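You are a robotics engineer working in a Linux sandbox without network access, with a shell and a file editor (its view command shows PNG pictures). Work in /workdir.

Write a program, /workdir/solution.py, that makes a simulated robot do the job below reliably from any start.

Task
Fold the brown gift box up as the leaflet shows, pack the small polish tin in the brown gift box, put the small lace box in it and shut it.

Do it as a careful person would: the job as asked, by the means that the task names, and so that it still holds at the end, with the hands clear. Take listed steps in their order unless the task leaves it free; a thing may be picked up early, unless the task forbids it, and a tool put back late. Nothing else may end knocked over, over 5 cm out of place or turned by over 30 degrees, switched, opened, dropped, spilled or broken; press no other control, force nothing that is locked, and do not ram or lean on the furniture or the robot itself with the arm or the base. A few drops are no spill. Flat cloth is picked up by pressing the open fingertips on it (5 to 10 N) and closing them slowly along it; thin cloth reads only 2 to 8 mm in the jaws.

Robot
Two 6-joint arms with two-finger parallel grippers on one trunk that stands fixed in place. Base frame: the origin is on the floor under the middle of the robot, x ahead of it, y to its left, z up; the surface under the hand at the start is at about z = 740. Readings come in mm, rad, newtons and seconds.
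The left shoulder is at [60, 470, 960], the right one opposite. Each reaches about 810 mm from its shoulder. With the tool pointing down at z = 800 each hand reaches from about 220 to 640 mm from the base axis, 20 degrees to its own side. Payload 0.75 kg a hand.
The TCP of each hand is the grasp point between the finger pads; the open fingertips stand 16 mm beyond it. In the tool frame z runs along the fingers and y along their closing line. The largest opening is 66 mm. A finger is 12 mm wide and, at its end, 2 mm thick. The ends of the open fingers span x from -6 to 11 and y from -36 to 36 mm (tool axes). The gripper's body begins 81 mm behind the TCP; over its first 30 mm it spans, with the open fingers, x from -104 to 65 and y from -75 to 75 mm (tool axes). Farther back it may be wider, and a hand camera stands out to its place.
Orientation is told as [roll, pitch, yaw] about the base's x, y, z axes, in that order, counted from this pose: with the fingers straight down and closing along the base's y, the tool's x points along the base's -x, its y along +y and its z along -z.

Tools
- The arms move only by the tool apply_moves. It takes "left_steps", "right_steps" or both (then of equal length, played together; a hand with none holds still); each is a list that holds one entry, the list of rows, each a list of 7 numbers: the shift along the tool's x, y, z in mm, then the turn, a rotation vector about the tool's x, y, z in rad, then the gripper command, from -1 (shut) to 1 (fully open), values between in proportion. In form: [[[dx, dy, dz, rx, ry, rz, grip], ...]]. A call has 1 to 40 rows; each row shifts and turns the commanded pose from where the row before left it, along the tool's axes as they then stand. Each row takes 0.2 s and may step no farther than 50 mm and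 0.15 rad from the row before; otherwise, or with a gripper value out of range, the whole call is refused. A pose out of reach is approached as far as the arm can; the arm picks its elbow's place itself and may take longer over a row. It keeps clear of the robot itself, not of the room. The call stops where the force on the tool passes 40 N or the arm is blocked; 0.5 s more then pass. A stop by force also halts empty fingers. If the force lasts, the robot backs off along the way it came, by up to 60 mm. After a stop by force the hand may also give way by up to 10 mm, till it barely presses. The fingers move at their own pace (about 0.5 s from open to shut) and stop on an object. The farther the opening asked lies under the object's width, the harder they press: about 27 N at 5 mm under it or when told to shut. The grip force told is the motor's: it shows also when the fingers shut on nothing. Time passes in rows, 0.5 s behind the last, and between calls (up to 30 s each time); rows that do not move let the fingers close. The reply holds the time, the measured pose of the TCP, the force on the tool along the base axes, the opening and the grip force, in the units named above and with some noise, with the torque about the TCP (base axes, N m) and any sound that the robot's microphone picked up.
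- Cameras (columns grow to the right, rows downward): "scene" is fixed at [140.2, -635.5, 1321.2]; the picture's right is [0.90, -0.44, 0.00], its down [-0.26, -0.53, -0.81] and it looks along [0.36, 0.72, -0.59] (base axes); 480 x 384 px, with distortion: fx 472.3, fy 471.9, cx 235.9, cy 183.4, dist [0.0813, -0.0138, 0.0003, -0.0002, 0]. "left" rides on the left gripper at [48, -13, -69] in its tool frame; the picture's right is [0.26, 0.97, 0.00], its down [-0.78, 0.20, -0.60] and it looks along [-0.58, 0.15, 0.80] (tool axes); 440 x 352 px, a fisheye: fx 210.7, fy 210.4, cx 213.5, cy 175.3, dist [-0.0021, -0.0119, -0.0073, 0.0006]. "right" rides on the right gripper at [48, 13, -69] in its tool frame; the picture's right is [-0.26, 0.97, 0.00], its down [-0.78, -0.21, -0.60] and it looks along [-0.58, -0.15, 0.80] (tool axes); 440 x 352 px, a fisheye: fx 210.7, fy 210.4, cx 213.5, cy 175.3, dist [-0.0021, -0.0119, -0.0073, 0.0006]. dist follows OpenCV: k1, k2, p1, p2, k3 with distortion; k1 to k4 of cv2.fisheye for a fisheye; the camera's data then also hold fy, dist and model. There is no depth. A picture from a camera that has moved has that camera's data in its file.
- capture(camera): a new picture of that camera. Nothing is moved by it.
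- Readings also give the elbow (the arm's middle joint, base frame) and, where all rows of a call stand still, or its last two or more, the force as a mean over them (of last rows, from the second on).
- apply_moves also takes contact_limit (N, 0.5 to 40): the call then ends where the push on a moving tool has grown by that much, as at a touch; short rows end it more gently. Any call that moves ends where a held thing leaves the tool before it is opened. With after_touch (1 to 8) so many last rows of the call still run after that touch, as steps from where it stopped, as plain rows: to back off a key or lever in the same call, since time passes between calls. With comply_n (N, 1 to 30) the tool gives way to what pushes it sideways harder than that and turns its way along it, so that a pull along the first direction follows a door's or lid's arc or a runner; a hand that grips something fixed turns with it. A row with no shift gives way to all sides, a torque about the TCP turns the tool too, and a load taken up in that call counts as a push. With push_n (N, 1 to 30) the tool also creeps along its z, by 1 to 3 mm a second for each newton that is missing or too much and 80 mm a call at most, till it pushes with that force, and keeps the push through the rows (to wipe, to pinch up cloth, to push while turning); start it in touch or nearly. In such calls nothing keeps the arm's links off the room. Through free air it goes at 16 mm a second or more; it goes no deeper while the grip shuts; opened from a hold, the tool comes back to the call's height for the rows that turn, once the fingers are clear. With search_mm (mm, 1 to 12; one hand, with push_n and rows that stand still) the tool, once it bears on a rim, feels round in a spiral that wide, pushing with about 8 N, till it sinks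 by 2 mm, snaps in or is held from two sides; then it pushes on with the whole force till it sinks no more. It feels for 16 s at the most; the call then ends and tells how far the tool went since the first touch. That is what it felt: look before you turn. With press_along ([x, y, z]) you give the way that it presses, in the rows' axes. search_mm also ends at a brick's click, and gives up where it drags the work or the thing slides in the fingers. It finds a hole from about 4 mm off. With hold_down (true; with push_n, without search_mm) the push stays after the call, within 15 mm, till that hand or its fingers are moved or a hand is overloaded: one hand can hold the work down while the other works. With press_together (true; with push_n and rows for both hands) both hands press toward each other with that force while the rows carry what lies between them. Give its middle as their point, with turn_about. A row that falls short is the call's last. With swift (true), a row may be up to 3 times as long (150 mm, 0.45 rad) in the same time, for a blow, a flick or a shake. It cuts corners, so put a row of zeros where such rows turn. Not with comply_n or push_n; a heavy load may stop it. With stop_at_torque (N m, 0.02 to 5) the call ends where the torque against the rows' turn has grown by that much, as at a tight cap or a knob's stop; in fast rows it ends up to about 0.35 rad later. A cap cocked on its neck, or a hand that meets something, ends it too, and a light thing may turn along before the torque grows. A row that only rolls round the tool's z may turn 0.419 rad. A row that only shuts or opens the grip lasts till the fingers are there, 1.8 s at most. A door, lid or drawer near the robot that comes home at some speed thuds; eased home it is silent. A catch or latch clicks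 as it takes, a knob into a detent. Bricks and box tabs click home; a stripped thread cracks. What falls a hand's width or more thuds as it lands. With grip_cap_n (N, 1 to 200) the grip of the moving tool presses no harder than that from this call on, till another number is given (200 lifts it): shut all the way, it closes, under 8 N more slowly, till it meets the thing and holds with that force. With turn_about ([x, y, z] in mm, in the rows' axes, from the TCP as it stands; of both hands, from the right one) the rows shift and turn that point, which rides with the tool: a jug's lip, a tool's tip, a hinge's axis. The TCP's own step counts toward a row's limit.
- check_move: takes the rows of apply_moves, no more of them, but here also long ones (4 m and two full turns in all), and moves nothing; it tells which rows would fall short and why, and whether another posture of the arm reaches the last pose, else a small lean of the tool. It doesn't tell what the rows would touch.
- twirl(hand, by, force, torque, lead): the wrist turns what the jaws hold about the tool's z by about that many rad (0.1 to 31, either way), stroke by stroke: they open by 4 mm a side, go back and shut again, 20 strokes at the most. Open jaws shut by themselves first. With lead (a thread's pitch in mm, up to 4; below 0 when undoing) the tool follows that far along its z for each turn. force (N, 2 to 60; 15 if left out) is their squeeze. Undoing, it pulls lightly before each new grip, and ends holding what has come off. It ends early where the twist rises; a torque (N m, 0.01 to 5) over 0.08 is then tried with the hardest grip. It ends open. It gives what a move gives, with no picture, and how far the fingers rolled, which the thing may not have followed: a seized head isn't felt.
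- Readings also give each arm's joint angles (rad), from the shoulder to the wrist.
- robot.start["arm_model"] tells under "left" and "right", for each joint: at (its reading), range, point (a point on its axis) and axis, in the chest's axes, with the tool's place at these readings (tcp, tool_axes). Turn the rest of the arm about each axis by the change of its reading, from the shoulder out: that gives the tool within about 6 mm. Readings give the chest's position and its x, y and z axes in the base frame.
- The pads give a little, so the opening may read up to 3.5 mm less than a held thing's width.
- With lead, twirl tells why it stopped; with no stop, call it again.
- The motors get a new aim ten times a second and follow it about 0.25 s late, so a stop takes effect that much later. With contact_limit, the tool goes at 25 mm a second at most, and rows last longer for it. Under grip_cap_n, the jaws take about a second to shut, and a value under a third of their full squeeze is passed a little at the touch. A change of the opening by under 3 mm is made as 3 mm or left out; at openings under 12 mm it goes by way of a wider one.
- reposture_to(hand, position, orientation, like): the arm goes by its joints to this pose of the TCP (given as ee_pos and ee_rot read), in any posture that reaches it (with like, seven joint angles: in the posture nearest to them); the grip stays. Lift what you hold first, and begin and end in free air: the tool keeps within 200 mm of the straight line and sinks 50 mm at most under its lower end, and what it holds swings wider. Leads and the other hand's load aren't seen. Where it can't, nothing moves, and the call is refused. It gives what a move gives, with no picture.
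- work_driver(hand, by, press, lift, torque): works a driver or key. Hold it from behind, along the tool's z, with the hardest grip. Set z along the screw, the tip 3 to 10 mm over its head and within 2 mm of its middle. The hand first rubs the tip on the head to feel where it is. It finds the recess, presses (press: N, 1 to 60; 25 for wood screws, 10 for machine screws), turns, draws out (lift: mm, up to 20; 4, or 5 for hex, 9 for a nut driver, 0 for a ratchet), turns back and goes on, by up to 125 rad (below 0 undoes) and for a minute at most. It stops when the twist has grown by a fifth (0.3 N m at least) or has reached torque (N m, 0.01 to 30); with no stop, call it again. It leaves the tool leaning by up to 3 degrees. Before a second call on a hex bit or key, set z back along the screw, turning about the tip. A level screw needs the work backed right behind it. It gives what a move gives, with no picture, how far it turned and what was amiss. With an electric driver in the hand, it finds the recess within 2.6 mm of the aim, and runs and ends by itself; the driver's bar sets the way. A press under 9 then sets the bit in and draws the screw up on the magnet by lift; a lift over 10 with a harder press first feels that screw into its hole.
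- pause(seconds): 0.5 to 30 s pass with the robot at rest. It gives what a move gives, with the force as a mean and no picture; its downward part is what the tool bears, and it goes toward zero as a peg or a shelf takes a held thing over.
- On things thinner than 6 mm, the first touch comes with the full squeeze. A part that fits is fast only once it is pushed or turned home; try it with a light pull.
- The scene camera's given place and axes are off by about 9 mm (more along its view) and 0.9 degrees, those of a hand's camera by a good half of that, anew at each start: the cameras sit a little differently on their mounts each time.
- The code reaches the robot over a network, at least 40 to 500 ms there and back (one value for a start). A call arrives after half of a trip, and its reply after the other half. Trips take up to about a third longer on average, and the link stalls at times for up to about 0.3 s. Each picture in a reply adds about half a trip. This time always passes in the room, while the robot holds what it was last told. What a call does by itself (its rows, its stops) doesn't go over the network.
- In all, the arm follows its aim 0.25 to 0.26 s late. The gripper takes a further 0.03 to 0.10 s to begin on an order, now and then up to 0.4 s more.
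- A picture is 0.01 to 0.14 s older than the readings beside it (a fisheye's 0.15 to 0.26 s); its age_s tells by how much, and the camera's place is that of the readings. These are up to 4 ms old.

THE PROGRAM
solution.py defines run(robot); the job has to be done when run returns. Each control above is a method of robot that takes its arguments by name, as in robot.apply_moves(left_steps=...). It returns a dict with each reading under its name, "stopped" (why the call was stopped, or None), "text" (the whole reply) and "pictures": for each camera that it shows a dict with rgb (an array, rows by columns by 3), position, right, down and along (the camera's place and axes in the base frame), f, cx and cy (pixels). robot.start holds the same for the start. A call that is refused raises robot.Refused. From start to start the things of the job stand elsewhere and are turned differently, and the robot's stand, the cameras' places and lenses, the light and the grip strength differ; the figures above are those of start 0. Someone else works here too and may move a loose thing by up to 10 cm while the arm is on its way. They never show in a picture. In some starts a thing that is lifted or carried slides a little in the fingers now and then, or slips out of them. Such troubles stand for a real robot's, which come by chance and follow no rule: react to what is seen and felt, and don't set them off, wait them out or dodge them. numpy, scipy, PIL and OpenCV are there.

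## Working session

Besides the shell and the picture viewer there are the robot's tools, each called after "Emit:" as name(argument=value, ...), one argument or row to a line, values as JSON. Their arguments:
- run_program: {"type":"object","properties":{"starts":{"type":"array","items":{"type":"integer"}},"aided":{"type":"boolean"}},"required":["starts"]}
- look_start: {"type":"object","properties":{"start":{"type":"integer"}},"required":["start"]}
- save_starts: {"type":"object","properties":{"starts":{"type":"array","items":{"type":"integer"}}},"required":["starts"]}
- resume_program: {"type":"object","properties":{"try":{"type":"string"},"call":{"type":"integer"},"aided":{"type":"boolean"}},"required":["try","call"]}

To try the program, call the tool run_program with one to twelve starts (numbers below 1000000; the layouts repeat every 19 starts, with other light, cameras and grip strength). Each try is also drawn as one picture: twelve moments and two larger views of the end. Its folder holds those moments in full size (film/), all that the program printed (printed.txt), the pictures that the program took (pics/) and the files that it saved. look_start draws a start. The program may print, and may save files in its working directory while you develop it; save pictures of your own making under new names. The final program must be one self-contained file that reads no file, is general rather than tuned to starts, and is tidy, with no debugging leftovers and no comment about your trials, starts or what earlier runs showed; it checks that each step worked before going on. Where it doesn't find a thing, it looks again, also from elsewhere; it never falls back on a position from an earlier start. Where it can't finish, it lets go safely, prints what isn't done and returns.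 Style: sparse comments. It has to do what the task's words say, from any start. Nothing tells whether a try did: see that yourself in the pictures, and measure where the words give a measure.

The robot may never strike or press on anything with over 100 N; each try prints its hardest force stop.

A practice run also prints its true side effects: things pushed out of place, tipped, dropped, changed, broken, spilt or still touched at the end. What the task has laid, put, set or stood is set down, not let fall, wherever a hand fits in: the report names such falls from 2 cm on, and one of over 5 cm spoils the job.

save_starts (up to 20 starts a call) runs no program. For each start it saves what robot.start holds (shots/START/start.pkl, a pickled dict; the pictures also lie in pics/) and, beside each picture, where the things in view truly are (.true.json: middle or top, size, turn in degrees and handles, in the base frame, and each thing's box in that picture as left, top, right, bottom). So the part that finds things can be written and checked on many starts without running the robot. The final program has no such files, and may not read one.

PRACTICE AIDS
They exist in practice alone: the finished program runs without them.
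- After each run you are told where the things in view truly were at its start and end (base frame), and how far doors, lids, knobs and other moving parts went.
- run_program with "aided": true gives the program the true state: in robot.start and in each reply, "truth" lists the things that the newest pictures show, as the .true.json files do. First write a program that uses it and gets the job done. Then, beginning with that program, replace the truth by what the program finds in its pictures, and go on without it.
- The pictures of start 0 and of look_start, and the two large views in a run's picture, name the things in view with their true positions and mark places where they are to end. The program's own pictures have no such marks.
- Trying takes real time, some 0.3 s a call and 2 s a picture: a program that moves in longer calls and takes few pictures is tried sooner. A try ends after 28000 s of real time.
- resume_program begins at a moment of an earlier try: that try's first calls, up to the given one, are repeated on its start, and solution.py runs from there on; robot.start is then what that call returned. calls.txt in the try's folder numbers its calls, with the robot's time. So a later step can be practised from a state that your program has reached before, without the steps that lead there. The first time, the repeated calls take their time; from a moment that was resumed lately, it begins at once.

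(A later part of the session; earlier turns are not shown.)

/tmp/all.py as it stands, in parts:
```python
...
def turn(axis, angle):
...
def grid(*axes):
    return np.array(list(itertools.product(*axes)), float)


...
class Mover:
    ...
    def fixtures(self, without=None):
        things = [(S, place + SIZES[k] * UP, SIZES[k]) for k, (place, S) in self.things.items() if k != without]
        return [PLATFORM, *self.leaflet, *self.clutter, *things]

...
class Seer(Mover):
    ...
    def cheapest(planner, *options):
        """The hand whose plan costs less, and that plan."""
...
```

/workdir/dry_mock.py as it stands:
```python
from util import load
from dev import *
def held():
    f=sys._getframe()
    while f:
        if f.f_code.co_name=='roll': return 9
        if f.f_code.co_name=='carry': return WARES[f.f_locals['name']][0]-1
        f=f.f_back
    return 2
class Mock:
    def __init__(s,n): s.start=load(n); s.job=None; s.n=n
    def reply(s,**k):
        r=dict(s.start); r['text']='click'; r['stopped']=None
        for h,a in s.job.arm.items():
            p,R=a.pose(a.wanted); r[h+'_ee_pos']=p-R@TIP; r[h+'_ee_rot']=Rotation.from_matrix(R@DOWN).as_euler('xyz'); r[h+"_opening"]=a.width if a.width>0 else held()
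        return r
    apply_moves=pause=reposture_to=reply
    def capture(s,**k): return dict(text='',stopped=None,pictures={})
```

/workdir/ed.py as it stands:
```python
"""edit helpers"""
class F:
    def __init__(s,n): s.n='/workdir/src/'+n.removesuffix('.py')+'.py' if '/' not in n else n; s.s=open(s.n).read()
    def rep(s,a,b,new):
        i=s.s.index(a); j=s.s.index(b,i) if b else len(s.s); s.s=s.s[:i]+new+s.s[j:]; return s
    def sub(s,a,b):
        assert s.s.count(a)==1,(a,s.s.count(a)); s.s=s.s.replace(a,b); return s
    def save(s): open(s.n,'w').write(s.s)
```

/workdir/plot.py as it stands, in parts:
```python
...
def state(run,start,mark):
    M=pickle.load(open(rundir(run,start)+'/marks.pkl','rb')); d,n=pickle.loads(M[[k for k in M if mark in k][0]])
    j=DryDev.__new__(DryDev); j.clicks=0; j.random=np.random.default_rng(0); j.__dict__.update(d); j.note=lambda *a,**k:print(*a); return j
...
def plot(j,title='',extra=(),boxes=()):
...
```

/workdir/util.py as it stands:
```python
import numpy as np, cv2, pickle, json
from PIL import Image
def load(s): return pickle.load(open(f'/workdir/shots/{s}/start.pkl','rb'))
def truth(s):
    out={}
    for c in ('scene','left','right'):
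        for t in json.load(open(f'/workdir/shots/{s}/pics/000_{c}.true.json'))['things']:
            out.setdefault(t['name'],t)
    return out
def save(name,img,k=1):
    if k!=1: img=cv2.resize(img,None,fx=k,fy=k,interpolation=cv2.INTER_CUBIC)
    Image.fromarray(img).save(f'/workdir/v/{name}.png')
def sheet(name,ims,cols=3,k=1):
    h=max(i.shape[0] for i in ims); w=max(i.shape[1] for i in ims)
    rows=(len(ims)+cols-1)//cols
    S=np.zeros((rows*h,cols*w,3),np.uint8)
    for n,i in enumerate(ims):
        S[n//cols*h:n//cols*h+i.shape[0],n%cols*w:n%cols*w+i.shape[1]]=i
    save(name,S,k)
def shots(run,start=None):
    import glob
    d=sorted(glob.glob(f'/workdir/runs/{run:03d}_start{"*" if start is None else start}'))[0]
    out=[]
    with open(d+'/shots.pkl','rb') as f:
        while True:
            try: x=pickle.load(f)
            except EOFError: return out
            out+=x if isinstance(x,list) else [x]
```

```bash
cd /workdir; cat src/f_pack.py src/g_job.py
```

```text
# The width that the jaws take, their squeeze, and in the box: the distance from its middle and the tool's spin.
WARES = {'tin': (54, 12, 37, 0), 'lace box': (42, 6, 31, 90)}
GRIP_HEIGHT, CARRY_HEIGHT = 5, 70


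def lifted(p):
    return p * [1, 1, 0] + (TABLE + CARRY_HEIGHT) * UP


class Packer(Folder):
    def packed(self, name):
        """Whether the thing lies on the box's floor, clear of where the lid's wings and flap go."""
        place, S = self.things[name]
        rim = SHAPES[name][0] @ S.T
        local = (place + np.r_[rim, -rim] - self.box.at([0, 3, 0])) @ self.box.axes()
        return (abs(local[:, :2]) < (70, 50)).all()

    def berths(self, name):
        """Places in the box for a thing: x, y and the tool's spin in the box's frame, and a liking."""
        x, spin = WARES[name][2:]
        taken = [self.box.axes()[:, 0] @ (self.things[k][0] - self.box.at([0, 0, 0])) for k in self.things if k != name and self.packed(k)]
        return grid([-x * np.sign(taken[0])] if taken else (-x, x), [3], (spin, spin + 180), [0])

    def lay_bys(self, name):
        """Free places on the table, well away from where the arms work together, in the same form."""
        c = grid(range(-400, 401, 10), range(-400, 521, 10), range(0, 180, 30))
        places = self.box.at(c * [1, 1, 0])
        reach = np.min([norm((places - arm.shoulder)[:, :2], axis=1) for arm in self.arm.values()], 0)
        away = norm(places - onto_table(self.rims, MIDDLE, 70), axis=1)
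        c, places, reach, away = (a[(abs(reach - 440) < 250) & (away > 230) & (inside(self.rims, places) > 20)] for a in (c, places, reach, away))
        rim = np.einsum('nij,kj->nki', turn(2, rad(c[:, 2] + self.box['yaw'])), SHAPES[name][0][::2])
        rim = places[:, None] + np.concatenate([rim, -rim], 1)
        room = np.minimum(distance_to(self.box.blocks() + self.fixtures(name), rim), inside(self.rims, rim) + 8).min(1)
        liking = 6 * np.exp(-room / 15) + np.maximum(0, 450 - away) / 40 + np.maximum(0, reach - 450) / 60 + np.maximum(0, 260 - reach) / 20
        liking += np.maximum(0, 85 - distance_to(self.leaflet, places + 100 * UP)) / 10
        order = [i for i in np.argsort(liking) if room[i] > 8]
        best = np.array(order)[np.sort(np.unique(c[order] // (40, 40, 60), axis=0, return_index=True)[1])[:60]]
        return np.r_[np.c_[c[best], liking[best]], np.c_[c[best] + (0, 0, 180), liking[best]]]

    def berth(self, x, y, spin, tilt):
        """The tips' place and the tool's axes for setting a thing down."""
        return self.grounded(self.box.at(np.stack([x, y, 0 * x], -1))) + GRIP_HEIGHT * UP, self.box.axes() @ aim(spin, tilt)

    def plan_carry(self, hand, name, berths, like=None):
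        """The jaws come from above, and keep to the tool axes given as like if they can."""
        place, S = self.things[name]
        inward = norm(berths[0, :2]) < 60
        c = grid(range(0, 360, 20 if name == 'tin' else 180), range(-48, 49, 8), range(len(berths)), (0, -150, 150) if inward else [0])
        spin, tilt, (x, y, last, liking), bow = c[:, 0], c[:, 1], berths[c[:, 2].astype(int)].T, c[:, 3]
        start, grips = np.tile(place + GRIP_HEIGHT * UP, (len(c), 1)), S @ aim(spin, tilt)
        end, drops = self.berth(x, y, last, tilt)
        swing, t = wrap(rad(last + self.box['yaw'] - spin) - np.arctan2(S[1, 0], S[0, 0])), 1 - np.linspace(1, 0, 10) ** (1 + inward)
        aside = np.cross(UP, end - start) * (bow / (norm(end - start, axis=1) + 1))[:, None]
        across = lifted(start[:, None] + (end - start)[:, None] * t[:, None] + aside[:, None] * (4 * t * (1 - t))[:, None])
        ways = np.concatenate([np.stack([hover(start, grips), start], 1), across, np.stack([end, hover(end, drops) + 10 * UP], 1)], 1)
        Rs = turn(2, swing[:, None] * np.r_[0, 0, t, 1, 1]) @ grips[:, None]
        widths = [WIDE] * 2 + [WARES[name][0] + 6] * 12
        liking = liking + abs(tilt) / 4 + abs(swing) / 2 + abs(bow) / 300 + (0 if like is None else 2 * norm(grips - like, axis=(1, 2)))
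        if inward:
            liking += 9 * (distance_to(self.box.blocks(set(PANELS) - set(family('lid'))), across).min(1) < 52)
        i, cost = self.choose(hand, ways, Rs, widths, liking, self.box.blocks(['base']), without=name, jump=1)
        return dict(name=name, way=ways[i], Rs=Rs[i], berths=berths, berth=(x[i], y[i], last[i], tilt[i]), inward=inward, cost=cost)

    def spot(self, hand, name, near, reach):
        """Where one picture from close above shows the thing."""
        place, S, (score,) = find_thing([self.view(hand)], name, near, reach, self.box.blocks(['base']), self.rims)
        self.note('spot', name, place, round(score, 2))  # dev
        if score < (.45 if norm(place - near) < 12 else .6):
            self.things[name] = near, S
            raise Trouble(f'the {name} is not where it was')
        self.things[name] = self.grounded(place), S

    def holds(self, hand, name):
        return -5 < self.arm[hand].opening - WARES[name][0] < 3

    def set_down(self, hand, name, p):
        self.move({hand: to(p + 12 * UP)}, 6)
        self.move({hand: to(p - UP)}, 2, rest=2)
        self.note('set down', self.arm[hand].opening)  # dev
        self.grip(hand, WARES[name][0] + 8, 4, grip_cap_n=200)
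        self.move({hand: [to(p + 50 * UP), to(hover(p, self.arm[hand].goal()[1]) + 10 * UP, None, WIDE)]}, 8, rest=2)

    def put_back(self, hand, name, start, R):
        """After a carry that went wrong: the thing is set down where it came from, unless it is gone."""
        arm = self.arm[hand]
        for _ in range(3):
            self.pause(1)
            self.things[name] = self.grounded(arm.tip()[0]), self.things[name][1]
            if not self.holds(hand, name):
                return
            with contextlib.suppress(Trouble):
                self.move({hand: [to(lifted(arm.goal()[0])), to(lifted(start), R)]}, 8)
                self.set_down(hand, name, start)
                self.things[name] = self.grounded(start), self.things[name][1]
                return

    def carry(self, hand, plan):
        name, arm = plan['name'], self.arm[hand]
        for _ in range(4):
            place, R = self.things[name][0], plan['Rs'][0]
            self.make_way(hand, plan['way'], plan['Rs'], WIDE, self.box.blocks())
            self.travel(hand, plan['way'][0], R, WIDE, self.box.blocks(), rest=2)
            self.spot(hand, name, place, 119)
            plan = self.plan_carry(hand, name, plan['berths'], R)
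            if norm(self.things[name][0] - place) < 15 and norm(to_vec(plan['Rs'][0].T @ R)) < .5:
                break
        else:
            raise Trouble(f'the {name} does not stay put')
        start, R = plan['way'][1], plan['Rs'][1]
        self.make_way(hand, plan['way'], plan['Rs'], WIDE, self.box.blocks())
        self.move({hand: to(start + 28 * UP, R)}, 12, exact=True)
        self.move({hand: to(start)}, 4, rest=1)
        self.grip(hand, 0, 8, grip_cap_n=WARES[name][1])
        self.note('gripped', arm.opening)  # dev
        if not self.holds(hand, name):
            raise Trouble(f'the {name} is not in the jaws')
        try:
            self.move({hand: [to(*pose) for pose in zip(plan['way'][2:-2], plan['Rs'][2:-2])]}, 10, rest=2)
            if plan['inward']:
                self.glance(*HANDS)
            end, turned = self.berth(*plan['berth'])
            self.move({hand: to(lifted(end), turned)}, 10, exact=True)
            if not self.holds(hand, name):
                raise Trouble(f'the {name} has slipped')
            self.set_down(hand, name, end)
        except Trouble:
            self.put_back(hand, name, start, R)
            raise
        self.spot(hand, name, self.grounded(end), 35)


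# Places (x, y, yaw) of the box where the two arms have most room for each stage.
FOR_SIDES, FOR_FRONT, FOR_FLAP, FOR_LID = (425, -20, 135), (420, 20, 197), (400, 90, 195), (415, 60, 145)
LIFT_PLACES, PUSH_LENGTHS = (0, 25, -25, 45, -45), (25, 50, 75, 100, 130, 160, 200)
EASY = 2.3


def pose_of(box):
    return np.array([box['x'], box['y'], box['yaw']])


def moved(box, pose):
    return box.but(dict(zip(('x', 'y', 'yaw'), pose)))


def apart(a, b):
    """How far two poses of the box are from each other; a degree counts as 2.5 mm."""
    d = np.subtract(a, b)
    return np.hypot(norm(d[..., :2], axis=-1), 2.5 * deg(wrap(rad(d[..., 2]))))


class Job(Packer):
    def __init__(self, robot):
        super().__init__(robot)
        self.place, self.random = None, np.random.default_rng(0)

    def room_for(self, box):
        """How far the box, standing there, keeps from other things, and how safely its weight is on the table."""
        Rs, ts = stacked(box)
        points = np.einsum('nij,nj->ni', Rs[OWNER[::3]], SPOT[::3]) + ts[OWNER[::3]]
        support = inside(self.rims, box.at([(0, 0, 0), (0, LID_CREASE, 0)])) - (56, 6)
        sunk = [(R, middle - 60 * R[:, 2], half + 60 * UP) for R, middle, half in self.fixtures()]
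        return np.r_[distance_to(sunk, points).min(), support]

    def route_to(self, pose):
        """Of many bowed ways to slide the box to a pose, the straightest that touches nothing."""
        here, least = pose_of(self.box), np.minimum(10, self.room_for(self.box) - 2)
        span = np.r_[(pose - here)[:2], deg(wrap(rad(pose[2] - here[2])))]
        t = np.linspace(0, 1, max(9, int(apart(pose, here) / 25)))[:, None]
        bows = np.r_[[(0, 0, 0)], self.random.normal(size=(150, 3)) * (50, 50, 15)]
        for bow in bows[np.argsort(apart(bows, 0))]:
            route = [moved(self.box, p) for p in here + t * span + 4 * t * (1 - t) * bow]
            if all((self.room_for(box) >= least).all() for box in route[1:]):
                return route
        raise Blocked('no clear way for the box')

    def plan_leg(self, pose):
        """The longest part of the way to a pose that one grip can do."""
        route = self.route_to(pose)
        for count in range(len(route), 3, -2):
            with contextlib.suppress(Blocked):
                hand, plan = self.cheapest(self.plan_shift, [route[:count]])
                return hand, plan, {**plan['bends'], **dict(zip(('x', 'y', 'yaw'), pose_of(route[count - 1])))}
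        raise Blocked('nowhere to grip the box')

    def plan_at(self, box, planner, options):
        here, self.box = self.box, box
        try:
            return self.cheapest(planner, *options)
        finally:
            self.box = here

    def best_place(self, place, planner, options, inertia):
        """Weighs the ease of a step against the way there: first about the usual place, then all over the table.

        Gives the pose, and the first leg toward it unless the box had best stay."""
        here = pose_of(self.box)

        def offers(poses):
            poses = onto_table(self.rims, poses, 72)
            return list(zip((np.minimum(apart(poses, place), 150) + apart(poses, here) / 8) / 30, map(tuple, poses)))

        queue = offers(np.r_[place + grid(range(-20, 81, 10), range(-90, 61, 15), range(-24, 25, 6)),
                             self.random.uniform((280, -300, 0), (620, 300, 360), (2500, 3))])
        queue.append(((min(apart(here, place), 150) - inertia) / 30, None))
        best, least, tried = None, np.inf, np.empty((0, 3))
        while queue:
            queue.sort(key=lambda offer: -offer[0])
            price, pose = queue.pop()
            if price + EASY >= least:
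                break
            with contextlib.suppress(Blocked):
                box = moved(self.box, pose or here)
                if pose:
                    far = max(norm(box.at([0, 0, 0]) - arm.shoulder) for arm in self.arm.values()) > 860
                    if far or (apart(tried, pose) < 18).any() or self.room_for(box).min() < 14:
                        continue
                tried = np.r_[tried, [pose or here]]
                total = price + max(self.plan_at(box, planner, options)[1]['cost'], EASY)
                if total < least:
                    best, least = (pose, pose and self.plan_leg(np.array(pose))), total
                if total < least + 1:
                    queue += offers(pose_of(box) + grid((-20, 0, 20), (-20, 0, 20), (-8, 0, 8)))
        self.note('search', len(tried), best and best[0] and np.round(best[0]), round(least, 1))  # dev
        if best is None:
            raise Blocked('there is no place on the table where the arms could do it')
        return best

    def bring(self, place, planner, options, anew):
        """Slides the box to where a step can be done well, and plans the step there."""
        for _ in range(5):
            place, leg = self.best_place(place, planner, options, 25 if anew else 45)
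            if not leg:
                break
            self.note('shift', leg[0], np.round([leg[2][k] for k in ('x', 'y', 'yaw')]), round(leg[1]['cost'], 1))  # dev
            self.act(self.shift, *leg)
            anew = False
        return self.cheapest(planner, *options)

    def ease_of_start(self, box):
        """What it costs to raise the lid of the flat blank there and take hold of it."""
        with contextlib.suppress(Blocked):
            raised = box.but({'lid': 16})
            return self.plan_at(box, self.plan_lift, [LIFT_PLACES])[1]['cost'] + self.plan_at(raised, self.plan_shift, [[[raised]]])[1]['cost']
        return 30 + apart(pose_of(box), FOR_SIDES) / 20

    def plan_nudge(self, hand, azimuth, distance, more):
        """A push, priced by how good a start it leads to, with so many more pushes after it."""
        plan = self.plan_push(hand, azimuth, distance)
        there = self.box.but(plan['after'])
        if (self.room_for(there) < np.minimum(self.room_for(self.box), 14) - 2).any():
            raise Blocked('no room for the blank')
        ease = self.ease_of_start(there)
        if more and ease > 5:
            with contextlib.suppress(Blocked):
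                ease = min(ease, self.plan_at(there, self.plan_nudge, [PUSHED_EDGES, PUSH_LENGTHS, [more - 1]])[1]['cost'])
        return {**plan, 'cost': ease + .5 + plan['cost'] / 3 + distance / 200}

    def nudge(self):
        """Pushes the flat blank to where the hands can get at its lid."""
        for _ in range(4):
            ease = self.ease_of_start(self.box)
            self.note('ease', round(ease, 1))  # dev
            if ease < 6:
                return
            with contextlib.suppress(Blocked):
                hand, plan = self.cheapest(self.plan_nudge, PUSHED_EDGES, PUSH_LENGTHS, [1])
                if plan['cost'] < ease:
                    self.note('push', hand, np.round(list(plan['after'].values())), round(plan['cost'], 1))  # dev
                    self.act(self.push, hand, plan, plan['after'])
                    continue
            return

    def act(self, action, hand, plan, after):
        """Does an action and looks at the outcome; after holds what it ought to change."""
        before, smooth = self.box, True
        try:
            action(hand, plan)
        except Trouble as why:
            print(f'{action.__name__}: {why}')
            self.note('TROUBLE', str(why)[:110])  # dev
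            self.retreat(hand, plan.get('wedged'))
            smooth = False
        self.box = self.box.but({**{k: before[k] for k in ('z', 'rock', *CREASES)}, **after})
        self.home(hand, OTHER[hand])
        others = [before] * bool(after) + [before.but(angles) for angles in plan.get('sprung', ())]
        self.look({k: (-70 if 'ear' in k else 0, 130) for k in after if k in CREASES}, others)
        return smooth

    def attempt(self, planner, action, after, place=None, options=(), anew=False):
        if place:
            hand, plan = self.bring(place, planner, options, anew or place != self.place)
            self.place = place
        else:
            hand, plan = self.cheapest(planner, *options)
        self.note('do', action.__name__, hand, round(plan['cost'], 1))  # dev
        self.act(action, hand, plan, after)

    def step(self, done, *how):
        """Plans and acts till the pictures show that it is done."""
        for count in range(4):
            if not done(self.box):
                self.attempt(*how, anew=count > 0)
        if not done(self.box):
            raise Trouble('it did not take')

    def start_lid(self):
        if self.box['lid'] < 12:
            self.nudge()
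        self.step(lambda box: box['lid'] > 12, self.plan_lift, self.lift_lid, {'lid': 16}, None, [LIFT_PLACES])

    def fold(self, name, place, top, dwell, least, after):
        self.step(lambda box: box[name] > least, lambda hand: self.plan_crease(hand, name, top, dwell), self.crease, after, place)

    def side(self, which):
        self.fold(which + ' side', FOR_SIDES, 165, 28, 84, {which + ' side': 91, which + ' front ear': -25, which + ' back ear': -25})

    def ear(self, name, place):
        side = PANELS[name][0]
        self.step(lambda box: box[name] > 78, self.plan_ear, self.fold_ear, {name: 90, side: self.box[side]}, place, [[name]])

    def front(self):
        self.fold('front wall', FOR_FRONT, 92, 2, 33, {'front wall': 44, 'wall top': 8, 'inner wall': 3})

    def double_wall(self):
        self.step(lambda box: box['front wall'] > 80 and box['wall top'] + box['inner wall'] > 165,
                  self.plan_roll, self.roll, ROLLED, FOR_FRONT, [(40, -40)])

    def wing(self, which, place, top):
        self.fold(which + ' lid wing', place, top, 14, 80, {which + ' lid wing': 98})

    def flap(self):
        self.fold('lid flap', FOR_FLAP, 130, 0, 45, {'lid flap': 56})

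    def back(self):
        self.step(lambda box: box['back wall'] > 27, self.plan_back, self.raise_back, {'back wall': 37, 'lid': 12}, FOR_LID, [(1, -1)])

    def pack(self, name):
        def plan_all(_, names):
            return dict(cost=max(self.cheapest(self.plan_carry, [k], [self.berths(k)])[1]['cost'] for k in names))

        loose = [k for k in WARES if not self.packed(k)]
        for names in [loose, [name]] * (name in loose):
            with contextlib.suppress(Blocked):
                self.bring(pose_of(self.box), plan_all, [[names]], False)
                break
        if name in loose:
            self.transfer(name, self.berths, self.packed)

    def close(self):
        """The lid springs open again if its flap is left outside, or is bent too far to spring against the wall."""
        self.things.clear()
        after, deeper = {'back wall': 88, 'lid': 92, 'lid flap': 86}, 0
        for _ in range(7):
            if slope_of(self.box) < 172:
                self.attempt(self.plan_shut, self.shut, after, FOR_LID, [[deeper]])
            for lower in (0, 2, 4):
                if slope_of(self.box) > (172 if lower else 164):
                    self.attempt(self.plan_latch, self.latch, after, None, [[lower]])
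                    if slope_of(self.box) > 177.5 - lower / 2:
                        return
            deeper += -4 if slope_of(self.box) < 150 and self.box['lid flap'] > 69 else 3
        raise Trouble('the lid does not stay shut')

    def transfer(self, name, berths, there):
        """Carries a thing to one of its berths; one that got away is looked for and taken again."""
        for _ in range(6):
            try:
                hand, plan = self.cheapest(self.plan_carry, [name], [berths(name)])
            except Blocked:
                if there(name):
                    return
                raise
            self.note(name, hand, round(plan['cost'], 1), np.round(plan['berth']))  # dev
            if self.act(self.carry, hand, plan, {}) and there(name):
                return
            self.locate(name, self.things[name][0])
            if there(name):
                return
        raise Trouble(f'the {name} cannot be brought to its place')

    def clear_space(self):
        """Puts aside a thing that lies where the arms work together, or at the very end of their reach."""
        for name in WARES:
            place = self.things[name][0]
            reach = min(norm((place - arm.shoulder)[:2]) for arm in self.arm.values())
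            if norm(place - onto_table(self.rims, MIDDLE, 70)) < 200 or reach > 620:
                with contextlib.suppress(Blocked):
                    self.transfer(name, self.lay_bys, lambda name: norm(self.things[name][0] - place) > 110)

    def steps(self):
        return [('finding the things', self.get_bearings),
                ('making room', self.clear_space),
                ('raising the lid', self.start_lid),
                ('making room for the sides', self.clear_space),
                ('folding up the left side', self.side, 'left'),
                ('folding up the right side', self.side, 'right'),
                ('making room for the ears', self.clear_space),
                ('folding in the right front ear', self.ear, 'right front ear', FOR_SIDES),
                ('folding in the left back ear', self.ear, 'left back ear', FOR_SIDES),
                ('folding in the left front ear', self.ear, 'left front ear', FOR_FRONT),
                ('folding in the right back ear', self.ear, 'right back ear', FOR_FRONT),
                ('folding up the front wall', self.front),
                ('rolling the inner wall over', self.double_wall),
                ('folding the right lid wing', self.wing, 'right', FOR_FLAP, 156),
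                ('folding the lid flap', self.flap),
                ('folding the left lid wing', self.wing, 'left', FOR_LID, 152),
                ('raising the back wall', self.back),
                ('packing the tin', self.pack, 'tin'),
                ('packing the lace box', self.pack, 'lace box'),
                ('shutting the box', self.close)]

    def insist(self, what, step, *details):
        """A step that fails is begun once more, after the hands have drawn back and looked again."""
        self.mark(what)  # dev
        try:
            step(*details)
        except (Trouble, self.robot.Refused) as why:
            print(f'{what}: {why}; once more')
            self.note('INSIST', str(why)[:110])  # dev
            self.retreat('left')
            if step != self.get_bearings:
                self.home(*HANDS)
                self.look()
            step(*details)


def run(robot):
    job = Job(robot)
    steps = job.steps()
    try:
        while steps:
            job.insist(*steps[0])
            del steps[0]
        print('The box is folded, packed and shut.')
    except Exception as why:
        print(f'Stopped: {why}. Not done:', ', '.join(step[0] for step in steps))
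            job.retreat('left')
```

```bash
cd /workdir; cat t4.py; echo ------; cat t2.py; echo -----; cat plot.py; echo ----; cat dryfrom.py; tail -5 /tmp/d122.txt
```

```text
from plot import *
j=state(72,130,'raising the lid'); self=j; azimuth=270; distance=100; arm=j.arm['right']
axes = self.box.axes() @ turn(2, rad(azimuth))
c = np.r_[grid([0], range(-40, 41, 10), (0, 180), (WIDE, 44)), grid(range(0, 360, 30), (20, 30, 40), range(0, 360, 90), [0])]
Rs = axes @ aim(c[:, 0], c[:, 1], 0, c[:, 2])
ahead, low = axes[:, 0], 5 * abs(Rs[:, 2, :1]) + 2 * abs(Rs[:, 2, 1:2])
p = self.box.at([*PUSHED_EDGES[azimuth], 0]) - 5 * ahead + low * UP
print(p[0])
ways = np.stack([hover(p - 12 * ahead, Rs), p - 12 * ahead + 15 * UP, p - 12 * ahead, p + distance / 2 * ahead, p + distance * ahead, hover(p + (distance - 8) * ahead, Rs)], 1)
q,spare,_,wrist=arm.solve(ways,Rs[:,None]); span=norm(wrist-arm.shoulder,axis=-1)[:,1:5].min(1)
room=clearance(arm.balls(ways,Rs[:,None],np.broadcast_to(c[:,3:],ways.shape[:2])),j.fixtures())
for i in np.argsort(-np.minimum(np.minimum(spare.min(1),span-295),room.min(1)*3))[:14]: print(c[i],spare[i].round(),span[i].round(),room[i].round(),abs(np.diff(q[i],axis=0)).max().round(1))
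------
from plot import *
import time
for run,start in ((72,130),(72,122)):
  j=state(run,start,'raising the lid')
  if start==130: j.things['lace box']=np.array([397,-443,740.]),turn(2,0)
  print(j.room_for(j.box), pose_of(j.box))
  for az in PUSHED_EDGES:
    o=[]
    for dist in PUSH_LENGTHS:
        t=time.time()
        try:
            h,p=j.cheapest(j.plan_push,[az],[dist]); t1=time.time(); th=j.box.but(p['after']); r=j.room_for(th)
            e=j.ease_of_start(th) if r.min()>-30 else 0
            o.append(f"{dist}{h[0]}:c{p['cost']:.1f} w{p['width']:.0f} r{r.min():.0f} e{e:.1f} ({t1-t:.2f},{time.time()-t1:.2f}s)")
        except Blocked: o.append('-')
    print(az,*o)
-----
import os; os.environ['DRY']='1'
from dev import *
from util import sheet,save
def state(run,start,mark):
    M=pickle.load(open(rundir(run,start)+'/marks.pkl','rb')); d,n=pickle.loads(M[[k for k in M if mark in k][0]])
    j=DryDev.__new__(DryDev); j.clicks=0; j.random=np.random.default_rng(0); j.__dict__.update(d); j.note=lambda *a,**k:print(*a); return j
def px(p): return np.int32(np.round(np.stack([(600-p[...,1])*.45,(950-p[...,0])*.45],-1)))
def plot(j,title='',extra=(),boxes=()):
    im=np.full((430,590,3),255,np.uint8)
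    P=grid(range(0,950,4),range(-700,600,4),[740])
    for u in px(P[inside(j.rims,P)>0]): im[max(u[1]-1,0):u[1]+1,max(u[0]-1,0):u[0]+1]=(235,215,190)
    for R,m,h in j.fixtures():
        c=grid((-1,1),(-1,1),(-1,1))*h@R.T+m; cv2.polylines(im,[cv2.convexHull(px(c))],True,(90,90,90),1)
    for b in boxes:
        for k,(R,t) in b.frames().items(): cv2.polylines(im,[px(PANELS[k][3]@R.T+t)],True,(0,160,0),1)
    for k,(R,t) in j.box.frames().items(): cv2.polylines(im,[px(PANELS[k][3]@R.T+t)],True,(200,0,0) if k=='base' else (150,90,20),1)
    for a in j.arm.values(): cv2.circle(im,tuple(map(int,px(a.shoulder))),int(598*.45),(0,160,255),1); cv2.circle(im,tuple(map(int,px(a.shoulder))),4,(0,0,0),-1)
    for b in extra:
        for u in px(np.reshape(b,(-1,3))): cv2.circle(im,tuple(map(int,u)),2,(0,150,0),-1)
    cv2.putText(im,title,(3,14),0,.5,(0,0,0),1); return im
if __name__=='__main__':
    sheet('a',[plot(state(*a),str(a)) for a in ((72,122,'making room'),(72,122,'raising the lid'),(72,130,'making room'),(72,130,'raising the lid'))],2,1)
----
"""python3 dryfrom.py run start [mark]: kinematic dry run from a saved state"""
import sys,os,time
os.environ['DRY']='1'
import dev; from dev import *
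from dry_mock import Mock
run,start=int(sys.argv[1]),int(sys.argv[2]); mark=sys.argv[3] if len(sys.argv)>3 else 'making room'
os.makedirs(f'/tmp/dry{start}',exist_ok=True); os.chdir(f'/tmp/dry{start}'); t=time.time()
j=job(Mock(start%19),run,mark,start); names=[s[0] for s in j.steps()]
for step in j.steps()[names.index(mark):]: j.insist(*step)
print('dry ok',round(time.time()-t))
196 shift right [483. -48. 191.] 0.8 | 
204 do fold_ear right 0.9 | 
== folding up the front wall call 217 t=0 cpu=41
217 do crease left 1.2 | 
== rolling the inner wall over call 236 t=0 cpu=46
```

```bash
cd /workdir; pkill -f dryfrom; python3 - <<'E'
from ed import F
f=F('e_fold'); f.sub("jump=1, span=SPAN + 15)","jump=1, span=SPAN)"); f.sub("grid(range(0, 360, 30), (20, 30, 40), range(0, 360, 90), [0])","grid(range(0, 360, 30), (20, 32, 44), range(0, 360, 90), [0])"); f.save()
E
OMP_NUM_THREADS=1 python3 t2.py
```

```text
[ -8.9 152.5 178.6] [ 440.9 -214.7  122.9]
0 25r:c0.8 w66 r-22 e38.8 (0.04,0.02s) 50r:c0.8 w66 r-36 e0.0 (0.04,0.00s) 75r:c0.8 w66 r-50 e0.0 (0.04,0.00s) 100r:c0.8 w66 r-63 e0.0 (0.03,0.00s) 130r:c0.8 w66 r-80 e0.0 (0.04,0.00s) 160r:c0.8 w66 r-96 e0.0 (0.04,0.00s) 200r:c0.8 w66 r-103 e0.0 (0.04,0.00s)
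90 25r:c1.1 w66 r-30 e40.5 (0.01,0.01s) 50r:c1.1 w66 r-51 e0.0 (0.01,0.00s) 75r:c1.1 w66 r-72 e0.0 (0.01,0.00s) 100r:c1.1 w66 r-93 e0.0 (0.01,0.00s) 130r:c1.1 w66 r-103 e0.0 (0.01,0.00s) 160r:c2.4 w0 r-103 e0.0 (0.01,0.00s) 200r:c2.4 w0 r-103 e0.0 (0.01,0.00s)
180 25r:c0.1 w66 r-13 e41.0 (0.04,0.01s) 50r:c0.1 w66 r-19 e42.1 (0.04,0.01s) 75r:c0.1 w66 r-20 e43.3 (0.03,0.04s) 100r:c0.1 w66 r-20 e44.4 (0.04,0.06s) 130r:c0.1 w66 r-19 e45.9 (0.03,0.10s) 160r:c0.1 w66 r-47 e0.0 (0.03,0.00s) 200r:c0.1 w66 r-49 e0.0 (0.03,0.00s)
270 25r:c4.1 w0 r3 e39.4 (0.01,0.01s) 50r:c4.1 w0 r-3 e39.0 (0.01,0.02s) 75r:c4.1 w0 r-10 e38.8 (0.01,0.03s) 100r:c4.1 w0 r-14 e12.4 (0.01,0.24s) 130r:c4.1 w0 r-19 e6.5 (0.01,0.27s) 160r:c4.1 w0 r-20 e5.5 (0.01,0.31s) 200r:c4.1 w0 r-32 e0.0 (0.01,0.00s)
[  9.  103.9 169.6] [ 416.9 -238.   142.9]
0 25r:c0.2 w66 r-11 e40.3 (0.03,0.05s) 50r:c0.2 w66 r-31 e0.0 (0.03,0.00s) 75r:c0.2 w66 r-51 e0.0 (0.03,0.00s) 100r:c0.2 w66 r-71 e0.0 (0.03,0.00s) 130r:c0.2 w66 r-95 e0.0 (0.03,0.00s) 160r:c0.2 w66 r-101 e0.0 (0.03,0.00s) 200r:c0.2 w66 r-101 e0.0 (0.03,0.00s)
90 25r:c0.6 w66 r-6 e42.0 (0.02,0.04s) 50r:c0.6 w66 r-21 e43.1 (0.02,0.02s) 75r:c0.6 w66 r-36 e0.0 (0.02,0.00s) 100r:c0.6 w66 r-51 e0.0 (0.02,0.00s) 130r:c0.6 w66 r-69 e0.0 (0.02,0.00s) 160r:c0.6 w66 r-88 e0.0 (0.01,0.00s) 200r:c0.6 w66 r-101 e0.0 (0.01,0.00s)
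180 25r:c0.2 w66 r17 e41.7 (0.03,0.05s) 50r:c0.2 w66 r-6 e42.5 (0.03,0.05s) 75r:c0.2 w66 r-19 e43.4 (0.03,0.04s) 100r:c0.2 w66 r-20 e44.4 (0.03,0.04s) 130r:c0.2 w66 r-20 e45.6 (0.03,0.05s) 160r:c0.2 w66 r-19 e46.9 (0.03,0.05s) 200r:c0.2 w66 r-48 e0.0 (0.03,0.00s)
270 25r:c3.3 w0 r24 e40.0 (0.01,0.07s) 50r:c3.3 w0 r24 e9.3 (0.01,0.16s) 75r:c3.3 w0 r22 e8.0 (0.01,0.21s) 100r:c3.3 w0 r20 e6.8 (0.01,0.26s) 130r:c3.3 w0 r20 e5.8 (0.01,0.29s) 160r:c3.3 w0 r4 e4.9 (0.01,0.32s) 200r:c3.3 w0 r-21 e3.7 (0.01,0.39s)
```

```bash
cd /workdir; cat > t5.py <<'E'
from plot import *
ims=[]
for run,start in ((72,130),(72,122)):
  j=state(run,start,'raising the lid')
  if start==130: j.things['lace box']=np.array([397,-443,740.]),turn(2,0)
  b=[]
  for dist in (130,):
      h,p=j.cheapest(j.plan_push,[270],[dist]); b.append(j.box.but(p['after']))
  ims.append(plot(j,str(start),boxes=b))
  for R,m,h in j.fixtures(): print(m.round(),h.round(),R[:,2].round(2))
sheet('a',ims,2,1)
E
OMP_NUM_THREADS=1 python3 t5.py; ls runs/072_start130 runs/072_start130/film | head -40
```

```text
[-58.   0. 722.] [242. 700. 122.] [0. 0. 1.]
[ 641. -384.  746.] [212.  98.   6.] [0. 0. 1.]
[ 677. -417.  830.] [212.  49.  90.] [0. 0. 1.]
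[ 632. -376.  865.] [212.  20. 150.] [ 0.3 -0.3  0.9]
[768. -12. 768.] [24. 20. 37.] [0. 0. 1.]
[695.  55. 768.] [12. 17. 37.] [0. 0. 1.]
[740.  40. 768.] [52. 52. 37.] [0. 0. 1.]
[832.  82. 768.] [30. 24. 37.] [0. 0. 1.]
[668. 148. 768.] [40. 60. 37.] [0. 0. 1.]
[748. 155. 768.] [60. 52. 37.] [0. 0. 1.]
[835. 148. 768.] [47. 60. 37.] [0. 0. 1.]
[688. 210. 768.] [20. 22. 37.] [0. 0. 1.]
[748. 248. 768.] [60. 60. 37.] [0. 0. 1.]
[822. 240. 768.] [34. 52. 37.] [0. 0. 1.]
[ 397. -443.  749.] [38. 21.  9.] [0. 0. 1.]
[ 354. -506.  750.] [26. 26. 10.] [0. 0. 1.]
[-58.   0. 722.] [242. 700. 122.] [0. 0. 1.]
[ 550. -519.  746.] [212.  98.   6.] [0. 0. 1.]
[ 583. -555.  830.] [212.  49.  90.] [0. 0. 1.]
[ 542. -510.  865.] [212.  20. 150.] [ 0.3 -0.3  0.9]
[695. -10. 768.] [12. 17. 37.] [0. 0. 1.]
[738. -42. 768.] [50. 50. 37.] [0. 0. 1.]
[652.  48. 768.] [24. 24. 37.] [0. 0. 1.]
[748.  48. 768.] [60. 60. 37.] [0. 0. 1.]
[840.  48. 768.] [52. 60. 37.] [0. 0. 1.]
[688. 135. 768.] [20. 27. 37.] [0. 0. 1.]
[748. 148. 768.] [60. 60. 37.] [0. 0. 1.]
[838. 148. 768.] [50. 60. 37.] [0. 0. 1.]
[780. 200. 768.] [17. 12. 37.] [0. 0. 1.]
[845. 205. 768.] [12. 12. 37.] [0. 0. 1.]
[ 671. -229.  749.] [38. 21.  9.] [0. 0. 1.]
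[ 303. -555.  750.] [26. 26. 10.] [0. 0. 1.]
runs/072_start130:
calls.txt
film
film.png
forces.txt
log.txt
marks.pkl
pics
printed.txt
shots.pkl
solution.py
start.pkl

runs/072_start130/film:
00_0s.png
01_48s.png
02_108s.png
03_177s.png
04_265s.png
05_467s.png
06_730s.png
07_1166s.png
08_1364s.png
09_1622s.png
10_2039s.png
11_2376s.png
```

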